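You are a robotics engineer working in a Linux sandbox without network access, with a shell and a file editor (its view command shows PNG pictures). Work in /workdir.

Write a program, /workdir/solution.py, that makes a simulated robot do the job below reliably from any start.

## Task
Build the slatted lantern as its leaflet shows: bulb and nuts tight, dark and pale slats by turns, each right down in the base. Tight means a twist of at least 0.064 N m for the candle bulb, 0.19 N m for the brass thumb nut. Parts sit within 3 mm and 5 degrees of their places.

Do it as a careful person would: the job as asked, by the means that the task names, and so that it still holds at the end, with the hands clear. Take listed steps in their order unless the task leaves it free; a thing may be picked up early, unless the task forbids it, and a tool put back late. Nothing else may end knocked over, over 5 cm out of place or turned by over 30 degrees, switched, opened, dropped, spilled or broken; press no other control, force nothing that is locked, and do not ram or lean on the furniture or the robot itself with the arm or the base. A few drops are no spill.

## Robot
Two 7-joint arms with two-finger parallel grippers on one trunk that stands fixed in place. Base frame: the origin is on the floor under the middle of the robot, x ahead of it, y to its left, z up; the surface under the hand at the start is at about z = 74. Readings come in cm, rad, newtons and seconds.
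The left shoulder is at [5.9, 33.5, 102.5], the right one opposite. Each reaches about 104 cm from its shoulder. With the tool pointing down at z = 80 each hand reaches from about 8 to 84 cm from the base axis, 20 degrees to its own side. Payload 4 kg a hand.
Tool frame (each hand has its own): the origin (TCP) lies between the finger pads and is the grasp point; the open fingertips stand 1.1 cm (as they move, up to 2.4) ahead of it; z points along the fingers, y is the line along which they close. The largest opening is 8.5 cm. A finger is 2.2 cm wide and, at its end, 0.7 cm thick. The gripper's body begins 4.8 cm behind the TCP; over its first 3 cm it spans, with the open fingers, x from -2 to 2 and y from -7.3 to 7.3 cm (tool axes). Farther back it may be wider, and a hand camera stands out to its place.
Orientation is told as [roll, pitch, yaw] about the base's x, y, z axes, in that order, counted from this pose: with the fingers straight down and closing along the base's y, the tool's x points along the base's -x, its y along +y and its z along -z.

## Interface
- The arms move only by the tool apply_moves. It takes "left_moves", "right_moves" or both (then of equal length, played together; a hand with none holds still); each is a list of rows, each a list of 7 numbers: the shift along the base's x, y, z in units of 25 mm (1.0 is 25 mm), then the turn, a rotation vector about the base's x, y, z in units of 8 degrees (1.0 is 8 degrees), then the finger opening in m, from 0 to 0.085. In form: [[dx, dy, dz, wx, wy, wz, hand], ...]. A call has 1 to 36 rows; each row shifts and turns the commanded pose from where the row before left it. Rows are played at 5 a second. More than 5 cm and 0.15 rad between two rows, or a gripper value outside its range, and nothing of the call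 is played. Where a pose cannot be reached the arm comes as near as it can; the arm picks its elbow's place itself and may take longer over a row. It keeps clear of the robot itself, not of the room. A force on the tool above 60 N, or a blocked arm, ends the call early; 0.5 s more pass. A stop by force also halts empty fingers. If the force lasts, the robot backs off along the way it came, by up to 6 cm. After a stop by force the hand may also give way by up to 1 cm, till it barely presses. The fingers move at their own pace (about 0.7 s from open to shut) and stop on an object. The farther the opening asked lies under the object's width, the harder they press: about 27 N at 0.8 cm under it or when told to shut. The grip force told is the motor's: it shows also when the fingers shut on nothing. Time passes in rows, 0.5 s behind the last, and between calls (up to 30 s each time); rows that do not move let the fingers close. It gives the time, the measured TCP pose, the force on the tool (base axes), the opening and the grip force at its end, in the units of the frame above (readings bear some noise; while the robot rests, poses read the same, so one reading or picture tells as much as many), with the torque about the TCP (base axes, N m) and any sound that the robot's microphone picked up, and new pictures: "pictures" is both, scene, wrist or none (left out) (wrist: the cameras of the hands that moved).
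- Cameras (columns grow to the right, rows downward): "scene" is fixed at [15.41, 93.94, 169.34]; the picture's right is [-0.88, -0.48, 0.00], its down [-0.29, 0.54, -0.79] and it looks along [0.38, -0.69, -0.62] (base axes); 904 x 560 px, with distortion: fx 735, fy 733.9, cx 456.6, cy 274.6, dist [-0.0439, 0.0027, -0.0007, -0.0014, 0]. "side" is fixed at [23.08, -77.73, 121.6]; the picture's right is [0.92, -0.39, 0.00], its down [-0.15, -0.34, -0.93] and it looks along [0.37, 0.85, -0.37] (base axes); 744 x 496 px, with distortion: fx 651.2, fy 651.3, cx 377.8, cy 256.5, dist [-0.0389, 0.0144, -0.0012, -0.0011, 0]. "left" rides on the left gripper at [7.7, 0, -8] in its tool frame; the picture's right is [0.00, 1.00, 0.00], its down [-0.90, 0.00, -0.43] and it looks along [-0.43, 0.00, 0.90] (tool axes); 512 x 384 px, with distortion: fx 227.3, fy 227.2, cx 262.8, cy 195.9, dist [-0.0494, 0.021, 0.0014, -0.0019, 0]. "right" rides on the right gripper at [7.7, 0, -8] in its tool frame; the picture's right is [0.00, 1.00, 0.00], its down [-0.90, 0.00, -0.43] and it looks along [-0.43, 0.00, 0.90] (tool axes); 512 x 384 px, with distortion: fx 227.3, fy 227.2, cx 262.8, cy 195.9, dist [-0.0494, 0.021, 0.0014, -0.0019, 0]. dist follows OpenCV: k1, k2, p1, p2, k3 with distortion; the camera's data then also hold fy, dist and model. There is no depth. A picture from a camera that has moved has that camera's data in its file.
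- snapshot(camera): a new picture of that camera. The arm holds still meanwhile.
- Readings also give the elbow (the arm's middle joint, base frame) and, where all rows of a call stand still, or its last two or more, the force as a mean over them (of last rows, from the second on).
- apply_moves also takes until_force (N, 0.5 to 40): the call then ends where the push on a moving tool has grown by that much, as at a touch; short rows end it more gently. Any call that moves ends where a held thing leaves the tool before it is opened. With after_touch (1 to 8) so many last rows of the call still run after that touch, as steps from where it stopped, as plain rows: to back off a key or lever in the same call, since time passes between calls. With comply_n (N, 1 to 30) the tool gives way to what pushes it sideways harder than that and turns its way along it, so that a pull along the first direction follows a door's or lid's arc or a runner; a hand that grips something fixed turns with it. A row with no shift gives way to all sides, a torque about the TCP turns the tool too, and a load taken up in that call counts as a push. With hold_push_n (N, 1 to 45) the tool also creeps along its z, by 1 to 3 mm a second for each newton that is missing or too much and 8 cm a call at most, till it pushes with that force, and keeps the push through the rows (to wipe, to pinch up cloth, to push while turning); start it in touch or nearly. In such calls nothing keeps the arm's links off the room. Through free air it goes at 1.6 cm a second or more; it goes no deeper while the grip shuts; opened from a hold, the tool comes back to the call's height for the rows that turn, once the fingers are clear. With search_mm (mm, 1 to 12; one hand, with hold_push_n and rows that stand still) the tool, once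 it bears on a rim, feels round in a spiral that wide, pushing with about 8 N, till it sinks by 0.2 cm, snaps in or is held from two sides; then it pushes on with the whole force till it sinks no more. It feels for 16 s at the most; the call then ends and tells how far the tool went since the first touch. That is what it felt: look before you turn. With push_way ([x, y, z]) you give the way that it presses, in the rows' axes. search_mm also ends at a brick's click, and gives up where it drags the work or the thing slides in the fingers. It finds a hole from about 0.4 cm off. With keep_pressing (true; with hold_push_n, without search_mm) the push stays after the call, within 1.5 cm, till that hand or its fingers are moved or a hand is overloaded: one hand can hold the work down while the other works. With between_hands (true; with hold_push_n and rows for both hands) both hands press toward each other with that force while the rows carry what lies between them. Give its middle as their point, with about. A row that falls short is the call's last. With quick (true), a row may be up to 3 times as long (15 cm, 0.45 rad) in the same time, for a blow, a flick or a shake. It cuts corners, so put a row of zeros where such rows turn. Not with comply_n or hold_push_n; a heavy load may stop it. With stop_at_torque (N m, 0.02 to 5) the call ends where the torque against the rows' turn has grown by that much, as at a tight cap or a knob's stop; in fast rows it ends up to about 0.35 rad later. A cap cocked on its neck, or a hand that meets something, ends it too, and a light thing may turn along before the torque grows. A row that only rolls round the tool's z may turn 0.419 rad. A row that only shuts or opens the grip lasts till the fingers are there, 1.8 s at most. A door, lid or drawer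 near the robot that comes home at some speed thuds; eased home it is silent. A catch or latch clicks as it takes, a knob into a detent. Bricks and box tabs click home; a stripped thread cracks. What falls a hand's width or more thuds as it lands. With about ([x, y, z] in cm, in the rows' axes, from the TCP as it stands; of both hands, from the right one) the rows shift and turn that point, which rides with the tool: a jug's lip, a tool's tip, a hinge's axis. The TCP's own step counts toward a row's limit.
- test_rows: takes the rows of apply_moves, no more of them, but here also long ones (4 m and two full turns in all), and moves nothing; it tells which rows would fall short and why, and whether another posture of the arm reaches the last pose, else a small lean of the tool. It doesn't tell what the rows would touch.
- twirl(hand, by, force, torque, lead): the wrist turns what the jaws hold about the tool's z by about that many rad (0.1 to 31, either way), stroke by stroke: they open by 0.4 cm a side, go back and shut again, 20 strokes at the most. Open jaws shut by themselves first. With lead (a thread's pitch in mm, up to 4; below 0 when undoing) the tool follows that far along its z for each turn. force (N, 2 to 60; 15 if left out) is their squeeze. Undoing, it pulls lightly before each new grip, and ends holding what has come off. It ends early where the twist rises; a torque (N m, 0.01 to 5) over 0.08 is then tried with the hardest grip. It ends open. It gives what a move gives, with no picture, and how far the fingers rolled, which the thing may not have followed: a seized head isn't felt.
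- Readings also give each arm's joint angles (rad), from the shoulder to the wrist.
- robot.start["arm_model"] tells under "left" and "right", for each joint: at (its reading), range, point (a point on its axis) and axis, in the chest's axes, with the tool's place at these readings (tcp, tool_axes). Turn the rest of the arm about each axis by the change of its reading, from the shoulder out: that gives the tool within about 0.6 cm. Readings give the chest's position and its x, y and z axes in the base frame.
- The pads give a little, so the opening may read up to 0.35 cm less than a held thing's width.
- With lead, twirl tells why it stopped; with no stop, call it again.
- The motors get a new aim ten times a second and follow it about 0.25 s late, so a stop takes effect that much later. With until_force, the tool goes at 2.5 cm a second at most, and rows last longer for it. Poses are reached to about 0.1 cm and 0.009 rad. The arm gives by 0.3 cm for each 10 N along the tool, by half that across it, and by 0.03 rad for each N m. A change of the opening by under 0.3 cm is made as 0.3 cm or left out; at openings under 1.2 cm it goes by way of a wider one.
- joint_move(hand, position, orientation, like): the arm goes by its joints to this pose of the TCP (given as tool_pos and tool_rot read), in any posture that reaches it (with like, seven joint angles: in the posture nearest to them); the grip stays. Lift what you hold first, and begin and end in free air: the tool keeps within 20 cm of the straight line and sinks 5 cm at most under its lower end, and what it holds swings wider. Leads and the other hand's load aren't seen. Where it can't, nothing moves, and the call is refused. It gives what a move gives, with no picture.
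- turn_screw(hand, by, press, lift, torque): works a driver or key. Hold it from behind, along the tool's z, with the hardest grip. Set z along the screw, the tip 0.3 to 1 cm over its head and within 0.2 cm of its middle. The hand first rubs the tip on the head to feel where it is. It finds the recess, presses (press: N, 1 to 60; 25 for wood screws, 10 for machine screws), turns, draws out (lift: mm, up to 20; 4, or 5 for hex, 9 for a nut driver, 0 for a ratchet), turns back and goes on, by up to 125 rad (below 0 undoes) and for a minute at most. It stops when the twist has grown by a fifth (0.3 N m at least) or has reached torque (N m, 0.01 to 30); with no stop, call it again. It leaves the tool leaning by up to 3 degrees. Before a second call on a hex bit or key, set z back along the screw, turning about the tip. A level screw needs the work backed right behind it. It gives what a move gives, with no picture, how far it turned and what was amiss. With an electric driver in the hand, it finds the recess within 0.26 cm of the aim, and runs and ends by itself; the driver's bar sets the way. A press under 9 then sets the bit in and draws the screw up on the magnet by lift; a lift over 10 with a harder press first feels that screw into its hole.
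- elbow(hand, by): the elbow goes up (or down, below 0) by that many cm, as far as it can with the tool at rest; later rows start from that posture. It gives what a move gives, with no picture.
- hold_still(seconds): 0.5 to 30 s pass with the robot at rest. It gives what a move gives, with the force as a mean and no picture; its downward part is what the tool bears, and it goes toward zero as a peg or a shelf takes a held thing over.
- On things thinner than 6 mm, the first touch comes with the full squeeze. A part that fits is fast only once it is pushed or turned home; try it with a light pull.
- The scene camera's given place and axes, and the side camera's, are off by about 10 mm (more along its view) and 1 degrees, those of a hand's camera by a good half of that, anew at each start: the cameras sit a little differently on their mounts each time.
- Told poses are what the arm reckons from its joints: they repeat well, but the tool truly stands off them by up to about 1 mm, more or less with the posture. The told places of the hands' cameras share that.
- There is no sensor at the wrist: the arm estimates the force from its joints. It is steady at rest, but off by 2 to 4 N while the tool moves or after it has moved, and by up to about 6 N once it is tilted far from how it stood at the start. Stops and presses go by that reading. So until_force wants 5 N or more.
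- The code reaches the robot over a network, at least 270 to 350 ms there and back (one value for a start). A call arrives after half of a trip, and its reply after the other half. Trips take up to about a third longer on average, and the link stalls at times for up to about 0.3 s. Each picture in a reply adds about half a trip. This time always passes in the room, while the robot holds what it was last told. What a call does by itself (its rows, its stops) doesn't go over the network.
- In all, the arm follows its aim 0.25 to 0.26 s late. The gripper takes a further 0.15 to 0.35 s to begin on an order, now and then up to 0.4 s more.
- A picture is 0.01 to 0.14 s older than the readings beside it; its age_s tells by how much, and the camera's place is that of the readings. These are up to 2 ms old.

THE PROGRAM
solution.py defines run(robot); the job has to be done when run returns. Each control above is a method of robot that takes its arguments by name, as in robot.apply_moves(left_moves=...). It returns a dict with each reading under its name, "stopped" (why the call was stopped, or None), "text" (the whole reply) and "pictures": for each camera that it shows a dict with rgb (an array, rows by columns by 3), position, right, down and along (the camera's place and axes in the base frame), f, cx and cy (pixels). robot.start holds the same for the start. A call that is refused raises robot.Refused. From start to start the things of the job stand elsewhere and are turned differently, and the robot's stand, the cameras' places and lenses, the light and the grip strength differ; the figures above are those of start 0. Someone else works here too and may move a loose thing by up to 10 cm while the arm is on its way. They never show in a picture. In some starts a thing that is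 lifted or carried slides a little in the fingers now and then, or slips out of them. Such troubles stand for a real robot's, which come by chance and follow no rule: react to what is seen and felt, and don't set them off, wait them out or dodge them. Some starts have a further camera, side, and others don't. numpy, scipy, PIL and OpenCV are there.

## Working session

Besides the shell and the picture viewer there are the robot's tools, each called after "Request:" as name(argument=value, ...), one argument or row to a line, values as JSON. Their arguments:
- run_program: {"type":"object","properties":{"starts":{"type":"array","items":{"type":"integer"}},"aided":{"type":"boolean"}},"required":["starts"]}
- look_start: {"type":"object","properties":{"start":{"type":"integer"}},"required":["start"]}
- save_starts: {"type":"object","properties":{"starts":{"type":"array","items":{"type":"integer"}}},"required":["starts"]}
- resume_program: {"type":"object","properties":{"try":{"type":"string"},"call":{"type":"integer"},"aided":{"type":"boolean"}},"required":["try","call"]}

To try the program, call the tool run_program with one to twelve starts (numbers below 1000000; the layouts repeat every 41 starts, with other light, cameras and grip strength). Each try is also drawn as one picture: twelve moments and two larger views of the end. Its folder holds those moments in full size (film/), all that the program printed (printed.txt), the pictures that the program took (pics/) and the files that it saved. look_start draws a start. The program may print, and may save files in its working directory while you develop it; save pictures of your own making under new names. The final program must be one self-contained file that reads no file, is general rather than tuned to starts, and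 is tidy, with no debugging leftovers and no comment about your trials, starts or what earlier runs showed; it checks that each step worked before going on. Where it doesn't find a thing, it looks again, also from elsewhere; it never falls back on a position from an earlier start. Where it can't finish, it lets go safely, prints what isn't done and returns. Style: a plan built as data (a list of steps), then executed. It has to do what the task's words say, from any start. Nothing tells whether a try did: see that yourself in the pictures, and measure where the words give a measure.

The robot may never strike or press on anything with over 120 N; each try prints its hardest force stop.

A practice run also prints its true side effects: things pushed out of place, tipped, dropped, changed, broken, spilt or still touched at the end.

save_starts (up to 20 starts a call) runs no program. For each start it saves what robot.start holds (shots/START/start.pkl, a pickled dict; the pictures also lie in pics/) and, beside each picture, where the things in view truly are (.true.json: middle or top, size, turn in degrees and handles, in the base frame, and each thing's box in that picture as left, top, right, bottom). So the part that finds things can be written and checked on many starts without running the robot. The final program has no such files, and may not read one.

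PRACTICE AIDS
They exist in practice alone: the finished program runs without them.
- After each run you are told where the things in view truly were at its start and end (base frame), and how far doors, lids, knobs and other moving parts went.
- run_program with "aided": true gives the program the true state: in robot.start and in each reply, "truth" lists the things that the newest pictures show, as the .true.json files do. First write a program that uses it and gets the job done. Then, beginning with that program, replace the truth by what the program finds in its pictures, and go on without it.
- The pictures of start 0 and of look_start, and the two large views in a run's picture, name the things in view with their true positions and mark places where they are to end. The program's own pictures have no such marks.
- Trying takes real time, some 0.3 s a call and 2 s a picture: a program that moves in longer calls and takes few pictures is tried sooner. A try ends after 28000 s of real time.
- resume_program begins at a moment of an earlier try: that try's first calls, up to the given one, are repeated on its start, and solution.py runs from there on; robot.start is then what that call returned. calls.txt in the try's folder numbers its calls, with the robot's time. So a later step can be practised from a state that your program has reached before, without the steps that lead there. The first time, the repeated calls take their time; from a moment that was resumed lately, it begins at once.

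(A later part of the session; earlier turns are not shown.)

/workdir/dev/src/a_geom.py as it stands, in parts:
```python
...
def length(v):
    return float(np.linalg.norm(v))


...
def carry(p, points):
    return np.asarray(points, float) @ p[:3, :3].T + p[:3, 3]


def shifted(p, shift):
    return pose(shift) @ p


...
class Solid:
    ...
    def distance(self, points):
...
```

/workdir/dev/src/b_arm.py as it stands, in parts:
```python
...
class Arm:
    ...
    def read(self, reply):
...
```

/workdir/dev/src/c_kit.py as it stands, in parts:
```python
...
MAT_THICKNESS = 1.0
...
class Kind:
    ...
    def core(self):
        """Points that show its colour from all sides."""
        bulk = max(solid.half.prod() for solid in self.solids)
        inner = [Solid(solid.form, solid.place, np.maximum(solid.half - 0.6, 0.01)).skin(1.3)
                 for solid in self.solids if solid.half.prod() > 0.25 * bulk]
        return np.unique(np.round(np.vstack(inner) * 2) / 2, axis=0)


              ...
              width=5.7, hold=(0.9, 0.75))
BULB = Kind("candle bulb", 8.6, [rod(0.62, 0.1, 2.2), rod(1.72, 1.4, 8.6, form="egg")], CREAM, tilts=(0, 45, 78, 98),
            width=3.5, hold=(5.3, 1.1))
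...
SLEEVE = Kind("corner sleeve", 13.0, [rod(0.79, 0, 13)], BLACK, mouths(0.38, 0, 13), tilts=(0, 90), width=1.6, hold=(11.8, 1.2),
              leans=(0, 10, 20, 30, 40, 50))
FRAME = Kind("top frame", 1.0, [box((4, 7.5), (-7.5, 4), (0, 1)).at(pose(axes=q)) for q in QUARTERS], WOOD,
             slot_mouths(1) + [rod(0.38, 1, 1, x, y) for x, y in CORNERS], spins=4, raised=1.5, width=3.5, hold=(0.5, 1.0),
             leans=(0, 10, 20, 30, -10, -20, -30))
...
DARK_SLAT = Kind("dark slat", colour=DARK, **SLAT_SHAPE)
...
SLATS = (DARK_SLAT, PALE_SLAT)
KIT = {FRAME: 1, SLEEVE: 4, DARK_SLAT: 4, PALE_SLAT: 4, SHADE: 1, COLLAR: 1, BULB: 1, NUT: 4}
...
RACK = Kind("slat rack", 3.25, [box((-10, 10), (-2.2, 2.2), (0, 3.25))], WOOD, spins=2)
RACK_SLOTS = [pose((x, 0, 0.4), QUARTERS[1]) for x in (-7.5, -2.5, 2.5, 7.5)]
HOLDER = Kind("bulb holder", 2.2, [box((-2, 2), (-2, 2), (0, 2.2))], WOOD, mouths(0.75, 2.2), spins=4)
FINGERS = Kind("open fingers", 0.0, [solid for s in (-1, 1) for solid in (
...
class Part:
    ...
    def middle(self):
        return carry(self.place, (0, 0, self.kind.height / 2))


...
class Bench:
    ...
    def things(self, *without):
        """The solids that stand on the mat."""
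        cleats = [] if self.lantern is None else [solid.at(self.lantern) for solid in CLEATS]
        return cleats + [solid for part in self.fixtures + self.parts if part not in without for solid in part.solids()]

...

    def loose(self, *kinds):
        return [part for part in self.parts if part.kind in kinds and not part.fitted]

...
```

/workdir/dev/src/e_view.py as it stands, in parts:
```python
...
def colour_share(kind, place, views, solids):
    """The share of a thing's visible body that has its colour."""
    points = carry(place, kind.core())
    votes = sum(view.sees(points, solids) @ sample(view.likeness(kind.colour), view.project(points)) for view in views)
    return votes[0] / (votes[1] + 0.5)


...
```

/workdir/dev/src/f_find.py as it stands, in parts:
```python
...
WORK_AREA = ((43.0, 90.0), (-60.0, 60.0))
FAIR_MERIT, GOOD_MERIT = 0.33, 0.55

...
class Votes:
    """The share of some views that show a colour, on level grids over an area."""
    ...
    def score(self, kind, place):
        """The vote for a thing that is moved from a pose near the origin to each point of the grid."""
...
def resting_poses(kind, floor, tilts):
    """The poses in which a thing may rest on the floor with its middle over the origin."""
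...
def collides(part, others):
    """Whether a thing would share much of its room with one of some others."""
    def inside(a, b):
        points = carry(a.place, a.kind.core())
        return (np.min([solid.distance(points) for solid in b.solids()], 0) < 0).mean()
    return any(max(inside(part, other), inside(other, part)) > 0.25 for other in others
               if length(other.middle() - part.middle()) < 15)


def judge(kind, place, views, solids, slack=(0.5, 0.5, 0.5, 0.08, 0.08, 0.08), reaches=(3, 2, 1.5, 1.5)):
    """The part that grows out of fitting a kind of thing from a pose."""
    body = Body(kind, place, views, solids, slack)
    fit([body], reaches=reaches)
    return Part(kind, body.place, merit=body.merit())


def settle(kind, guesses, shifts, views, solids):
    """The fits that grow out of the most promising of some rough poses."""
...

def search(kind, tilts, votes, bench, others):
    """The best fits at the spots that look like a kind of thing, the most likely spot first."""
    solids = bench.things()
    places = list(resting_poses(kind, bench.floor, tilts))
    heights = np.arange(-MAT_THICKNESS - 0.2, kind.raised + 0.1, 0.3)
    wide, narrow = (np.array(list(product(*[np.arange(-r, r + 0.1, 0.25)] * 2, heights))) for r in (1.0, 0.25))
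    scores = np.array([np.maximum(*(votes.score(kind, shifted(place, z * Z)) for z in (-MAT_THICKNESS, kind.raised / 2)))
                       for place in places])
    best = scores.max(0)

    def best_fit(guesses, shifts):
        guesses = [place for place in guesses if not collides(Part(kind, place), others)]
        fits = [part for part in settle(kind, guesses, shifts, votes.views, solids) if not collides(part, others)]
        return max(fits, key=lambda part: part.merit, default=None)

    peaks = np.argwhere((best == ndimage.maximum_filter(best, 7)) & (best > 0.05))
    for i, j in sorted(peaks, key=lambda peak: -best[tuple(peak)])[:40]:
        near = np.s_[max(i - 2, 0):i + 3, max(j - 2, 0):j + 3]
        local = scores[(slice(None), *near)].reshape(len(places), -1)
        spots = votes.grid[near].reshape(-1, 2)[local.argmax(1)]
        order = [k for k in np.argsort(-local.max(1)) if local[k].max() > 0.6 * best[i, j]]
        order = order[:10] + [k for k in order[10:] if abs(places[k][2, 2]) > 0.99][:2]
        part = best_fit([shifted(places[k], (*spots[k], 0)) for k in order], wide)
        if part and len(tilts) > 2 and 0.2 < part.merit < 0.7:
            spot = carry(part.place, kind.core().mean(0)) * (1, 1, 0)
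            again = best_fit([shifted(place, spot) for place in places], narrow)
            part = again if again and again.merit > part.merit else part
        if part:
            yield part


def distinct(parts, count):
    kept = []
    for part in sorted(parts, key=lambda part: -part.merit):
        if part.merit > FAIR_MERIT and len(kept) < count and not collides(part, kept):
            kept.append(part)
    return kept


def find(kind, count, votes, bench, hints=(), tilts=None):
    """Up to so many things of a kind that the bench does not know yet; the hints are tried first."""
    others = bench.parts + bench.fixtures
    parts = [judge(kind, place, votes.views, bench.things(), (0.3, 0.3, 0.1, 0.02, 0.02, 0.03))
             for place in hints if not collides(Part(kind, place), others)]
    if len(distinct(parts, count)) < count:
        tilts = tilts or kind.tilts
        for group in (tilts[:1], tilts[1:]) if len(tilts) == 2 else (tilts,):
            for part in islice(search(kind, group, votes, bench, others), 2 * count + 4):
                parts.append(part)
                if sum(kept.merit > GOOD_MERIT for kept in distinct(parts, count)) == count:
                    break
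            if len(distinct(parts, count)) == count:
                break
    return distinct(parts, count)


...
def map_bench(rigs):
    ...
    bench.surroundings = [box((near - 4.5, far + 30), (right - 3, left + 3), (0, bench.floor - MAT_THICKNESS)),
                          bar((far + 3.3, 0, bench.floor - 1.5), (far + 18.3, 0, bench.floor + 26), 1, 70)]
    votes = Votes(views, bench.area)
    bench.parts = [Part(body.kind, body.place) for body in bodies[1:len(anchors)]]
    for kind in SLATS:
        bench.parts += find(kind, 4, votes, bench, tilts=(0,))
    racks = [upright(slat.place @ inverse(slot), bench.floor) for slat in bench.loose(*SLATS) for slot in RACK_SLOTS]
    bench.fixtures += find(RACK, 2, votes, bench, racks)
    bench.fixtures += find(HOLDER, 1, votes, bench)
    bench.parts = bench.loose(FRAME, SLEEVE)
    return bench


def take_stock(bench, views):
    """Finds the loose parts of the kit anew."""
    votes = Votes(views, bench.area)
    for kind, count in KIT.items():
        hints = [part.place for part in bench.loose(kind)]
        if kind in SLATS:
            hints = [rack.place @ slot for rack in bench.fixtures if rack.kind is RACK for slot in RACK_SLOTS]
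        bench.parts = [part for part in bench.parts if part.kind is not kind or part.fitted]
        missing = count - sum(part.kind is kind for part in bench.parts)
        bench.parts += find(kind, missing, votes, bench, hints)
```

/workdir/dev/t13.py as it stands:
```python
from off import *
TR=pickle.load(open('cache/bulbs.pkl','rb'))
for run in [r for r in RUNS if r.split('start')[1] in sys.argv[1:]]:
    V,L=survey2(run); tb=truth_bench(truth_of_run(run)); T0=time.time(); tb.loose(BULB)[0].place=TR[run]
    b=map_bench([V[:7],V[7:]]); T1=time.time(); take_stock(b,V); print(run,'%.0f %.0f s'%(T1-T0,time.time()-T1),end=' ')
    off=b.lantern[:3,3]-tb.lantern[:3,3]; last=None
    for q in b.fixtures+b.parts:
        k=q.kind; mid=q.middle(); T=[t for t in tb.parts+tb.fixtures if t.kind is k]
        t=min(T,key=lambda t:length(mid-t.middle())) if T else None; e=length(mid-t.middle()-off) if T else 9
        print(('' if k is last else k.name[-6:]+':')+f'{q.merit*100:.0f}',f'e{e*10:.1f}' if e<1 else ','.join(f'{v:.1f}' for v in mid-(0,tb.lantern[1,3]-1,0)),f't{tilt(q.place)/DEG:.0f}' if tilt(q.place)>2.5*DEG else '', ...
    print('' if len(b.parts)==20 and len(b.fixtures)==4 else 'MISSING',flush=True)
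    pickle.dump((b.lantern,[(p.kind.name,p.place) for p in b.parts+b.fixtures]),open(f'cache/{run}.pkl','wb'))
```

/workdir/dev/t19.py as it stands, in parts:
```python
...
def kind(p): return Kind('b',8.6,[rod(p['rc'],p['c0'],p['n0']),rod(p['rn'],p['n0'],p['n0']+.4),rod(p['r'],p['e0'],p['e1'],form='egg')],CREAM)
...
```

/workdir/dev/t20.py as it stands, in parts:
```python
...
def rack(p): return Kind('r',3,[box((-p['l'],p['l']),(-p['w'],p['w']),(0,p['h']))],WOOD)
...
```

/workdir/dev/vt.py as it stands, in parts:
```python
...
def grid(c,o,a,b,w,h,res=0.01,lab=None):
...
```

View /workdir/v/a.png

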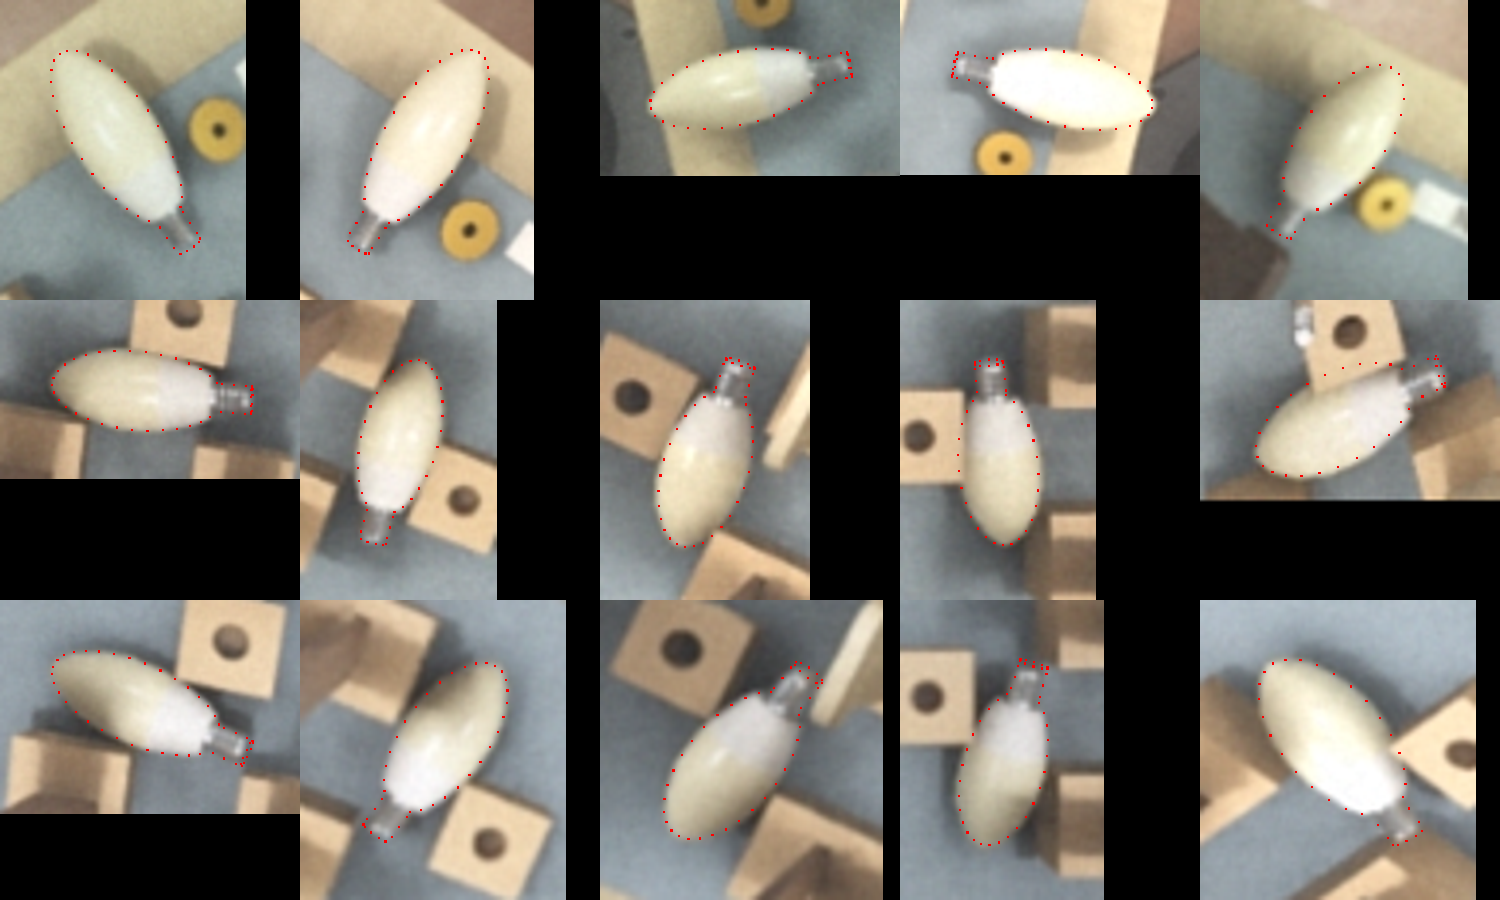

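```bash
cd /workdir/dev; export OMP_NUM_THREADS=1 OPENBLAS_NUM_THREADS=1
python - <<'E'
s=open('src/f_find.py').read()
a=s.index('def search('); b=s.index('def distinct')
s=s[:a]+'''def search(kind, tilts, votes, bench, others):
    """The best fits at the spots that look like a kind of thing, the most likely spot first."""
    solids = bench.things()
    places = list(resting_poses(kind, bench.floor, tilts))
    scores = np.array([np.maximum(*(votes.score(kind, shifted(place, z * Z)) for z in (-MAT_THICKNESS, kind.raised / 2)))
                       for place in places])
    best = scores.max(0)

    def best_fit(guesses, spot, reach):
        on_mat = bench.mat is not None and bench.mat.distance(np.array([*spot[:2], bench.floor])) < 0.01
        heights = np.arange(-0.3 if on_mat else -MAT_THICKNESS - 0.2, kind.raised + 0.1, 0.3)
        shifts = np.array(list(product(*[np.arange(-reach, reach + 0.1, 0.25)] * 2, heights)))
        guesses = [place for place in guesses if not collides(Part(kind, place), others)]
        fits = [part for part in settle(kind, guesses, shifts, votes.views, solids) if not collides(part, others)]
        return max(fits, key=lambda part: part.merit, default=None)

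    peaks = np.argwhere((best == ndimage.maximum_filter(best, 7)) & (best > 0.05))
    for i, j in sorted(peaks, key=lambda peak: -best[tuple(peak)])[:40]:
        near = np.s_[max(i - 2, 0):i + 3, max(j - 2, 0):j + 3]
        local = scores[(slice(None), *near)].reshape(len(places), -1)
        spots = votes.grid[near].reshape(-1, 2)[local.argmax(1)]
        order = [k for k in np.argsort(-local.max(1)) if local[k].max() > 0.6 * best[i, j]]
        most = 20 if kind is BULB else 8
        order = order[:most] + [k for k in order[most:] if abs(places[k][2, 2]) > 0.99][:2]
        part = best_fit([shifted(places[k], (*spots[k], 0)) for k in order], votes.grid[i, j], 1.0)
        if part and len(tilts) > 2 and 0.2 < part.merit < 0.65:
            spot = carry(part.place, kind.core().mean(0)) * (1, 1, 0)
            again = best_fit([shifted(place, spot) for place in places], spot, 0.5)
            part = again if again and again.merit > part.merit else part
        if part:
            yield part


'''+s[b:]
s=s.replace("> 0.25 for other in others","> 0.22 for other in others")
open('src/f_find.py','w').write(s)
E
sed -i 's/mouths(0.75, 2.2)/mouths(0.7, 2.2)/; s/tilts=(0, 45, 78, 98)/tilts=(0, 45, 82, 98)/' src/c_kit.py
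sed -i "s/print(('' if k is last/if k in (HOLDER,BULB,NUT) or q.merit<.4 or e>.3: print(('' if k is last/" t13.py
python t13.py 0 6 19 22 42 43 48 51 > o1.txt 2>&1 & python t13.py 52 54 62 66 74 76 80 81 > o2.txt 2>&1; wait; cat o1.txt o2.txt
```

```text
006_start0 22 26 s t rack:43 65.1,-18.9,76.7 ;35 44.9,37.7,75.7 ;holder:45 64.7,-37.0,76.8 t3;k slat:46 e3.7 ;41 e5.3 ;e bulb:38 60.9,-16.7,78.1 t46;mb nut:83 79.3,-20.1,75.9 ;79 54.7,22.1,75.9 ;74 49.3,-6.1,74.7 ;56 49.5,15.2,75.3 t91;
006_start6 23 18 s t rack:39 65.1,-19.2,76.6 ;holder:34 55.9,-21.0,76.6 t4;k slat:45 e3.4 ;e bulb:66 e1.1 ;mb nut:78 57.3,13.8,75.8 ;73 55.2,-5.7,75.8 ;73 71.6,-21.9,75.8 ;55 49.5,17.2,75.2 t92;MISSING
006_start19 23 17 s t rack:36 48.7,33.2,76.7 t3;holder:72 e0.7 ;k slat:44 e6.6 ;40 e3.8 ;e slat:46 e3.6 ;e bulb:71 e0.9 t46;mb nut:77 56.8,18.5,76.0 ;74 54.0,12.0,76.0 ;71 82.9,-20.4,75.9 ;68 51.4,-14.1,76.0 ;
006_start22 19 6 s holder:88 e0.7 ;e bulb:62 e0.6 t84;mb nut:81 53.4,-7.6,75.9 ;80 81.6,-21.1,75.9 ;80 54.0,11.9,75.9 ;79 54.0,17.9,75.9 ;
013_start42 24 15 s holder:81 e0.7 ;k slat:39 e6.1 ;e bulb:66 e0.3 t98;mb nut:78 54.1,11.8,76.0 ;74 49.6,-8.6,74.7 ;74 52.4,18.2,75.9 ;74 78.9,-23.2,76.0 ;MISSING
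013_start43 24 25 s t rack:48 64.9,-19.2,76.8 ;36 44.8,35.3,75.5 ;holder:39 56.0,-20.9,76.7 t3;k slat:41 e3.4 ;e slat:53 e3.9 ;e bulb:36 66.3,27.4,78.1 t44;mb nut:83 82.9,-18.3,75.9 ;80 53.7,23.0,75.9 ;72 57.5,-11.7,75.9 ;70 47.7,12.2,74.5 t4;
013_start48 22 14 s holder:68 e1.4 ;k slat:43 e4.8 ;41 e3.1 ;e slat:44 e3.3 ;36 55.1,-27.4,84.3 ;e bulb:68 e1.1 t98;mb nut:76 52.4,19.4,75.9 ;75 54.0,11.9,75.9 ;73 52.0,-6.2,75.9 ;67 73.9,-16.0,75.9 ;MISSING
013_start51 21 15 s t rack:51 65.1,-24.2,76.7 ;43 56.1,-24.4,76.7 ;holder:51 e1.5 ;k slat:52 e3.6 ;e slat:42 e3.3 ;39 e4.3 ;e bulb:74 e1.2 ;mb nut:77 54.1,11.9,75.8 ;77 82.7,-16.4,75.8 ;75 51.3,-10.2,75.8 ;73 52.0,21.7,75.8 ;
013_start52 25 17 s t rack:42 65.1,-19.1,76.7 ;33 48.6,35.7,75.5 t6;holder:42 64.9,-37.1,76.5 ;k slat:45 e4.1 ;43 e6.0 ;e slat:49 e3.2 ;e bulb:83 e0.2 ;mb nut:81 53.9,26.3,75.9 ;76 54.1,12.0,75.9 ;75 54.9,-8.9,75.8 ;72 81.8,-20.4,75.8 ;
013_start54 20 5 s holder:48 e0.9 ;e slat:35 e1.6 ;e bulb:70 e1.1 ;mb nut:77 51.8,12.4,75.9 ;74 51.3,20.7,75.9 ;68 52.5,-14.2,75.9 ;67 81.4,-20.7,75.8 ;
013_start62 21 10 s t rack:59 65.1,-24.1,76.8 ;holder:50 e0.9 ;k slat:52 e4.9 ;e slat:37 e2.0 ;e bulb:84 e0.8 ;mb nut:82 70.8,-17.7,75.9 ;80 56.8,15.1,75.9 ;76 56.0,-11.7,75.9 ;67 49.6,22.4,75.2 t91;
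013_start66 19 10 s t rack:55 65.2,-24.2,76.7 ;holder:79 e0.5 ;k slat:50 e4.5 ;38 e1.3 ;e slat:37 e2.2 ;e bulb:81 e0.5 ;mb nut:78 77.2,-20.7,75.8 ;74 55.0,13.5,75.9 ;74 54.1,-9.9,75.8 ;74 54.1,18.1,75.9 ;
013_start74 22 17 s holder:83 e0.6 ;e slat:44 e4.4 ;38 e6.6 ;e bulb:70 e0.6 t98;mb nut:81 57.9,12.3,75.9 ;80 74.9,-21.7,75.9 ;79 54.4,25.5,75.9 ;78 55.3,-7.7,75.9 ;MISSING
013_start76 18 7 s holder:80 e0.4 ;e bulb:67 e0.3 t98;mb nut:82 59.5,16.6,76.0 ;82 52.1,-7.8,76.0 ;80 75.2,-22.9,75.9 ;80 54.0,12.0,76.0 ;
013_start80 20 6 s holder:81 e0.7 ;e bulb:71 e0.9 t98;mb nut:83 53.9,12.1,76.0 ;81 51.9,26.9,76.0 ;79 49.2,-6.9,74.7 ;76 69.7,-21.3,75.9 ;
013_start81 24 18 s t rack:40 45.1,25.9,76.0 t3;holder:70 e1.0 ;k slat:45 e5.9 ;e slat:37 54.1,-28.2,84.1 ;e bulb:64 e0.5 t100;mb nut:74 54.0,11.9,76.2 ;73 78.7,-21.3,76.0 ;72 54.6,23.9,76.1 ;69 49.4,-7.8,74.9 ;MISSING
```

```bash
cd /workdir/dev; export OMP_NUM_THREADS=1 OPENBLAS_NUM_THREADS=1
python - <<'E'
s=open('src/f_find.py').read()
s=s.replace('''    return any(max(inside(part, other), inside(other, part)) > 0.22 for other in others
               if length(other.middle() - part.middle()) < 15)''','''    return any(max(inside(part, other), inside(other, part)) > 0.2 for other in others
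               if length(other.middle() - part.middle()) < 15 and {part.kind, other.kind} - set(SLATS) != {RACK} or part.kind is other.kind)''')
a=s.index('    bench.fixtures += find(HOLDER')
s=s[:a]+'''    bench.fixtures += find(HOLDER, 1, votes, bench)
    slats = [Part(DARK_SLAT, rack.place @ slot) for rack in bench.fixtures if rack.kind is RACK for slot in RACK_SLOTS]
    bench.parts = bench.loose(FRAME, SLEEVE) + slats
    for slat in slats:
        slat.kind = max(SLATS, key=lambda kind: colour_share(kind, slat.place, views, bench.things(slat)))
    return bench


def take_stock(bench, views):
    """Checks that the loose parts are where they were, and looks for those that are not."""
    seen = [judge(part.kind, part.place, views, bench.things(part), SMALL_SLACK) for part in bench.loose(*KIT)]
    bench.parts = [part for part in bench.parts if part.fitted]
    for kind, count in KIT.items():
        bench.parts += distinct([part for part in seen if part.kind is kind], count - len(bench.all(kind)))
    votes = Votes(views, bench.area)
    for kind, count in KIT.items():
        bench.parts += find(kind, count - len(bench.all(kind)), votes, bench)
'''
s=s.replace("FAIR_MERIT, GOOD_MERIT = 0.33, 0.55","FAIR_MERIT, GOOD_MERIT = 0.36, 0.55\nSMALL_SLACK = (0.3, 0.3, 0.1, 0.02, 0.02, 0.03)")
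s=s.replace("bench.things(), (0.3, 0.3, 0.1, 0.02, 0.02, 0.03))","bench.things(), SMALL_SLACK)")
open('src/f_find.py','w').write(s)
s=open('src/c_kit.py').read()
s=s.replace('''    def loose(self''','''    def all(self, kind):
        return [part for part in self.parts if part.kind is kind]

    def loose(self''')
open('src/c_kit.py','w').write(s)
E
sed -i "s/q.merit<.4 or/q.merit<.5 or/" t13.py
python t13.py 0 6 19 22 42 43 48 51 > o1.txt 2>&1 & python t13.py 52 54 62 66 74 76 80 81 > o2.txt 2>&1; wait; cat o1.txt o2.txt
```

```text
006_start0 17 6 s holder:77 e0.6 ;e slat:49 e1.9 ;e bulb:68 e0.4 t98;mb nut:83 79.3,-20.1,75.9 ;79 54.7,22.1,75.9 ;74 49.3,-6.1,74.7 ;56 49.5,15.2,75.3 t91;
006_start6 21 6 s holder:47 e1.2 ;e slat:46 e2.4 ;44 e1.2 ;e bulb:73 e1.2 ;mb nut:78 57.3,13.8,75.8 ;73 55.2,-5.7,75.8 ;73 71.6,-21.9,75.8 ;55 49.5,17.2,75.2 t92;
006_start19 20 5 s holder:70 e0.8 ;e slat:43 e1.8 ;e bulb:71 e0.9 t46;mb nut:77 56.8,18.5,76.0 ;74 54.0,12.0,76.0 ;71 82.9,-20.4,75.9 ;68 51.4,-14.1,76.0 ;
006_start22 19 6 s holder:88 e0.7 ;e bulb:62 e0.6 t84;mb nut:81 53.4,-7.6,75.9 ;80 81.6,-21.1,75.9 ;80 54.0,11.9,75.9 ;79 54.0,17.9,75.9 ;
013_start42 21 5 s holder:81 e0.7 ;e slat:49 e1.9 ;40 e2.5 ;e bulb:66 e0.4 t98;mb nut:78 54.1,11.8,76.0 ;74 49.6,-8.6,74.7 ;74 52.4,18.2,75.9 ;74 78.9,-23.2,76.0 ;
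013_start43 20 5 s holder:76 e0.8 ;k slat:48 e1.1 ;e slat:49 e1.1 ;47 e1.8 ;e bulb:71 e0.9 t99;mb nut:83 82.9,-18.3,75.9 ;80 53.7,23.0,75.9 ;72 57.5,-11.7,75.9 ;70 47.7,12.2,74.5 t4;
013_start48 19 5 s holder:68 e1.4 ;k slat:41 e2.3 ;e slat:47 e2.2 ;42 e2.6 ;41 e0.6 ;e bulb:68 e1.1 t98;mb nut:76 52.4,19.4,75.9 ;75 54.0,11.9,75.9 ;73 52.0,-6.2,75.9 ;67 73.9,-16.0,75.9 ;
013_start51 21 5 s holder:53 e1.4 ;e bulb:74 e1.2 ;mb nut:77 54.1,11.9,75.8 ;77 82.7,-16.4,75.8 ;75 51.3,-10.2,75.8 ;73 52.0,21.7,75.8 ;
013_start52 20 5 s holder:79 e0.8 ;k slat:45 e0.9 ;e slat:50 e1.7 ;43 e1.4 ;e bulb:81 e0.3 ;mb nut:81 53.9,26.3,75.9 ;76 54.1,12.0,75.9 ;75 54.9,-8.9,75.8 ;72 81.8,-20.4,75.8 ;
013_start54 23 5 s holder:48 e0.9 ;e slat:43 e1.0 t3;38 e1.5 ;e bulb:70 e1.1 ;mb nut:77 51.8,12.4,75.9 ;74 51.3,20.7,75.9 ;68 52.5,-14.2,75.9 ;67 81.4,-20.7,75.8 ;
013_start62 20 6 s holder:50 e0.6 ;e slat:47 e1.1 ;47 e2.0 ;41 e1.3 ;41 e2.0 ;e bulb:84 e0.8 ;mb nut:82 70.8,-17.7,75.9 ;80 56.8,15.1,75.9 ;76 56.0,-11.7,75.9 ;67 49.6,22.4,75.2 t91;
013_start66 19 5 s holder:78 e0.4 ;e slat:44 e2.5 ;e bulb:81 e0.4 ;mb nut:79 77.2,-20.7,75.8 ;74 55.0,13.5,75.9 ;74 54.1,-9.9,75.8 ;74 54.1,18.1,75.9 ;
013_start74 20 7 s holder:83 e0.6 ;e bulb:70 e0.6 t98;mb nut:81 57.9,12.3,75.9 ;80 74.9,-21.7,75.9 ;79 54.4,25.5,75.9 ;78 55.3,-7.7,75.9 ;
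013_start76 19 7 s holder:80 e0.4 ;e slat:50 e1.6 ;e bulb:67 e0.3 t98;mb nut:82 59.5,16.6,76.0 ;82 52.1,-7.8,76.0 ;80 75.2,-22.9,75.9 ;80 54.0,12.0,76.0 ;
013_start80 21 6 s holder:81 e0.7 ;e bulb:71 e0.9 t98;mb nut:83 53.9,12.1,76.0 ;81 51.9,26.9,76.0 ;79 49.2,-6.9,74.7 ;76 69.7,-21.3,75.9 ;
013_start81 23 7 s holder:70 e1.0 ;k slat:37 e2.0 ;e slat:41 e1.8 ;41 e1.9 ;e bulb:64 e0.4 t99;mb nut:74 54.0,11.9,76.2 ;73 78.7,-21.3,76.0 ;72 54.6,23.9,76.1 ;69 49.4,-7.8,74.9 ;
```

```bash
cd /workdir; for r in 007_start4 008_start4 009_start4; do echo == $r; (cat runs/$r/log.txt 2>/dev/null || cat runs/$r/printed.txt) | grep -iE "gripped|twirl|twist" | cut -c1-330 | head -14; done; dev/lg 012_start4 | grep -E "gripped|down|search" | head -8;  dev/lg 011_start4 | grep -iE "twirl|twist|left the" | cut -c1-330| head -14; cat dev/e5.py
```

```text
== 007_start4
== 008_start4
== 009_start4
gripped      l t=15.5 [58.12 23.41 88.21] yaw 15 lean 20 err 0.08 0.17 f [-0.2 -1.6 -0.5] tq [ 0.29 -0.15  0.09] op 1.51 sq 20.9 q [-0.43  1.8   0.64  2.  ] 
gripped      l t=45.1 [58.25 28.9  88.22] yaw 30 lean 10 err 0.37 0.48 f [-0.9 -0.5  0.3] tq [-0.04 -0.2   0.14] op 1.51 sq 20.0 q [-0.46  1.62  0.87  2.09] 
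gripped      l t=92.5 [58.16 34.39 88.18] yaw 15 lean 20 err 0.13 0.28 f [ 0.2 -0.7 -0.8] tq [ 0.23 -0.02  0.05] op 1.51 sq 20.8 q [-0.42  1.86  0.54  2.28] 
gripped      l t=148.8 [58.03 39.74 88.04] yaw 30 lean 30 err 0.11 0.18 f [ 0.7 -1.1 -0.7] tq [ 0.32 -0.1   0.13] op 1.51 sq 20.6 q [-0.11  2.    0.37  1.66] 
gripped      l t=196.6 [72.27 38.67 78.18] yaw -0 lean 10 err 0.15 0.36 f [-0.6 -0.6 -0.2] tq [ 0.29 -0.15  0.1 ] op 3.47 sq 21.2 q [-0.56  1.17  0.89  2.87] 
gripped r t=240.7 [ 63.83 -31.29 93.2 ] yaw 0 lean 62 err 0.19 0.21 f [-0.3 -1.4 0.7] tq [ 0.03 0.02 -0.05] op 0.53 sq 23.1 q [ 0.56 2.33 -0.84 2.72] 
down r t=267.3 [72.68 -1.97 98.57] yaw 91 lean 62 err 0.00 0.00 f [ 1.3 -1.7 -0.1] tq [ 0.15 -0.26 -0.17] op 0.53 sq 23.5 q [-0.17 0.8 1.33 -1.34] stopped in row 26: TOUCH; 
search r t=289.1 [73. -1.88 93.69] yaw 91 lean 62 err 0.00 0.00 f [-1.8 -4.7 8.9] tq [ 0.23 0.18 -0.03] op 0.53 sq 23.7 q [-0.19 0.82 1.28 -1.28] 
down r t=290.1 [72.74 -1.99 93.7 ] yaw 90 lean 63 err 0.18 0.84 f [ 0.8 -0.2 7. ] tq [ 0.44 -0.19 -0.17] op 0.53 sq 23.5 q [-0.2 0.86 1.26 -1.25] 
gripped r t=313.3 [ 63.79 -36.23 93.39] yaw -0 lean 62 err 0.32 0.32 f [-0.2 -0.6 0. ] tq [ 0.02 -0.03 -0.11] op 0.53 sq 23.2 q [ 0.38 2.32 -0.85 2.83] 
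down r t=336.4 [67.86 6.74 95.12] yaw 1 lean 61 err 0.00 0.00 f [-2. 0.2 1.3] tq [0.24 0.13 0.09] op 0.53 sq 23.9 q [1.07 1.58 0.11 2.19] stopped in row 32: TOUCH; 
search r t=356.4 [67.89 6.71 93.83] yaw 1 lean 62 err 0.00 0.00 f [-4.4 3.5 7.8] tq [ 0.12 0.09 -0.3 ] op 0.53 sq 23.9 q [1.06 1.59 0.07 2.11] 
down r t=357.4 [68.08 6.72 93.89] yaw 1 lean 62 err 0.28 0.41 f [-7.4 1.4 8.8] tq [ 0.13 -0.17 -0.08] op 0.48 sq 23.3 q [1.05 1.59 0.08 2.11] 
twirl l t=295.4 [61.26 6.9 94.62] yaw 169 lean 0 err 0.00 0.00 f [ 0.2 -0.1 0.1] tq [ 0.07 -0.18 -0.12] op 3.84 sq 0.0 q [ 0.6 0.98 1.43 -0. ] 
twirl l t=319.1 [61.3 6.87 94.55] yaw -11 lean 0 err 0.00 0.00 f [-0.2 0.8 0. ] tq [-0.14 0. 0.02] op 3.84 sq 0.0 q [-0.45 0.95 1.4 2.7 ] 
twirl l t=352.5 [61.27 6.85 94.49] yaw -12 lean 0 err 0.00 0.00 f [-0.7 -0.6 0.7] tq [ 0.21 -0.07 0.12] op 3.84 sq 0.1 q [-0.59 0.95 1.42 2.65] 
twirl l t=385.6 [61.17 6.91 94.38] yaw -13 lean 0 err 0.00 0.00 f [-1.1 -0.4 0.8] tq [ 0.08 -0.11 -0.01] op 3.81 sq 0.1 q [-0.63 0.97 1.42 2.66] 
twirl l t=419.0 [61.25 6.89 94.3 ] yaw -14 lean 1 err 0.00 0.00 f [-1.5 -0.4 1. ] tq [ 0.17 -0.4 -0.01] op 3.61 sq 0.0 q [-0.66 0.97 1.42 2.68] 
twirl l t=446.3 [61.19 6.89 94.26] yaw 45 lean 1 err 0.00 0.00 f [ 0.1 0.6 -1.4] tq [-0.09 -0.05 -0.02] op 3.61 sq 0.0 q [-0.45 0.97 1.38 1.73] the twist at the wrist rose to the torque asked for
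fingers rolled: 2.88 | strokes: 3 | stopped: the twist at the wrist rose to the torque asked for
step l t=456.4 [61.15 6.81 94.23] yaw 127 lean 1 err 0.00 0.00 f [-1.1 0.5 -0.8] tq [-0.12 -0.08 -0.01] op 2.88 sq 1.7 q [0.76 1.02 1.43 0.79] stopped in row 1: the held thing left the tool; 
| stopped in row 1: the held thing left the tool; 
def run(robot):
    import sys; sys.stdout=open('log.txt','w')
    L,R=arms=[Arm(robot,'left'),Arm(robot,'right')]
    D=[]
    def st(a,tag):
        D.append((tag,a.aim.copy(),a.tool.copy(),a.joints,a.reply['pictures']['left']))
    a=L
    home=pose((70,1,97),facing(0,20*DEG))
    a.follow(a.sweep(a.aim,shifted(home,6*Z))); a.follow([home],pictures='wrist'); st(a,'home')
    for d in (X,-X,Y,-Y):
        for k in range(5): a.follow([shifted(a.aim,0.04*d)],pictures='wrist'); st(a,f'{d}')
    for k in range(3): a.follow([shifted(a.aim,0.3*Z)],pictures='wrist'); st(a,'up.3')
    for k in range(3): a.follow([shifted(a.aim,-0.3*Z)],pictures='wrist'); st(a,'down.3')
    for k in range(4): a.follow([turned(a.aim,0.15*DEG*X,a.aim[:3,3])],pictures='wrist'); st(a,'rotx')
    for k in range(4): a.follow([turned(a.aim,0.15*DEG*Y,a.aim[:3,3])],pictures='wrist'); st(a,'roty')
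    for k in range(4): a.follow([turned(a.aim,0.15*DEG*Z,a.aim[:3,3])],pictures='wrist'); st(a,'rotz')
    for k in range(5):
        a.follow([shifted(home,np.random.randn(3)*(3,3,0)+4*Z),shifted(home,2*Z),home],pictures='wrist'); st(a,'repeat')
    a.follow([],rest=5,pictures='wrist'); st(a,'rest')
    pickle.dump(D,open('D.pkl','wb'))
```

```bash
cd /workdir; grep -l -i "twirl" runs/*/printed.txt runs/*/calls.txt; grep -iE "twirl|twist|rolled" runs/00[345]_start4/printed.txt | cut -c1-420 | head -20; sed -n '/^def run/,$p' runs/004_start4/solution.py | head -60; cat runs/012_start4/printed.txt | tail -5; head -5 runs/012_start4/calls.txt
```

```text
runs/005_start4/printed.txt
runs/005_start4/calls.txt
runs/011_start4/calls.txt
runs/005_start4/printed.txt:twirl        r t=124.9 [66.9   1.03 85.52] yaw 120 lean 1 err 0.00 0.00 f [-0.4 -1.7  0.9] tq [ 0.13 -0.1  -0.07] op 5.12 sq 0.0 q [ 0.11  0.55  1.44 -1.52] 
runs/005_start4/printed.txt:    fingers rolled: 12.566 | strokes: 5
runs/005_start4/printed.txt:twirl        r t=167.5 [66.91  0.99 85.27] yaw -174 lean 1 err 0.00 0.00 f [ 0.6 -1.6  0.8] tq [ 0.2   0.02 -0.21] op 5.12 sq 0.0 q [-0.03  0.57  1.42 -0.41] the twist at the wrist rose to the torque asked for
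runs/005_start4/printed.txt:    fingers rolled: 5.952 | strokes: 4 | stopped: the twist at the wrist rose to the torque asked for
def run(robot):
    L = Arm(robot,'left'); R = Arm(robot,'right')
    def visit(A,p,o,safe=100,cam=None,grip=None):
        A.go([A.p[0],A.p[1],max(A.p[2],safe)])
        A.go([p[0],p[1],max(p[2],safe)],o)
        A.go(p,o,tail=2,grip=grip); A.say(); robot.snapshot(camera=A.side)
        if cam: robot.snapshot(camera=cam)
    R.go([45,-40,108])
    for p,o in [((64,4,98),ori(0,0)),((58,4,98),ori(0,0)),((62,8,98),ori(45,0)),((62,8,98),ori(90,0)),((62,2,98),ori(-45,0)),((62,0,98),ori(-90,0)),((66,6,98),ori(0,-15,15)),((62,0,98),ori(0,-15,-20)),((55,3,98),ori(0,15,0))]:
        visit(L,p,o,98)
    visit(L,(70,33,86),ori(0,-10),98)
    visit(L,(74,33,83),ori(0,-10),86)
    visit(L,(76,17,80),ori(45,0),98)
    visit(L,(58.5,34.5,91),ori(0,0),98)
    visit(L,(56,15,78),ori(0,-10),98)
    L.go([L.p[0],L.p[1],100])
    for y,g in [(0,8.5),(90,8.5),(90,3),(0,0)]:
        visit(L,(45,25,95),ori(y,0),95,'side',g)
    L.go([45,40,108],ori())
    for p,o in [((60,-5,98),ori(0,0)),((60,-10,98),ori(-90,0)),((60,-5,98),ori(70,0)),((60,-5,98),ori(0,-20,15)),((55,-5,98),ori(0,15,-15))]:
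        visit(R,p,o,98)
    visit(R,(61.5,-13.5,87),ori(0,0),100,grip=4)
    visit(R,(48,-28,90),ori(0,-50),100,grip=8.5)
    visit(R,(56,-26,97),ori(0,0),100)
    R.go([R.p[0],R.p[1],105])
1 2.9 s apply_moves
2 6.3 s apply_moves
3 9.3 s apply_moves
4 11.7 s apply_moves
5 12.1 s snapshot
```

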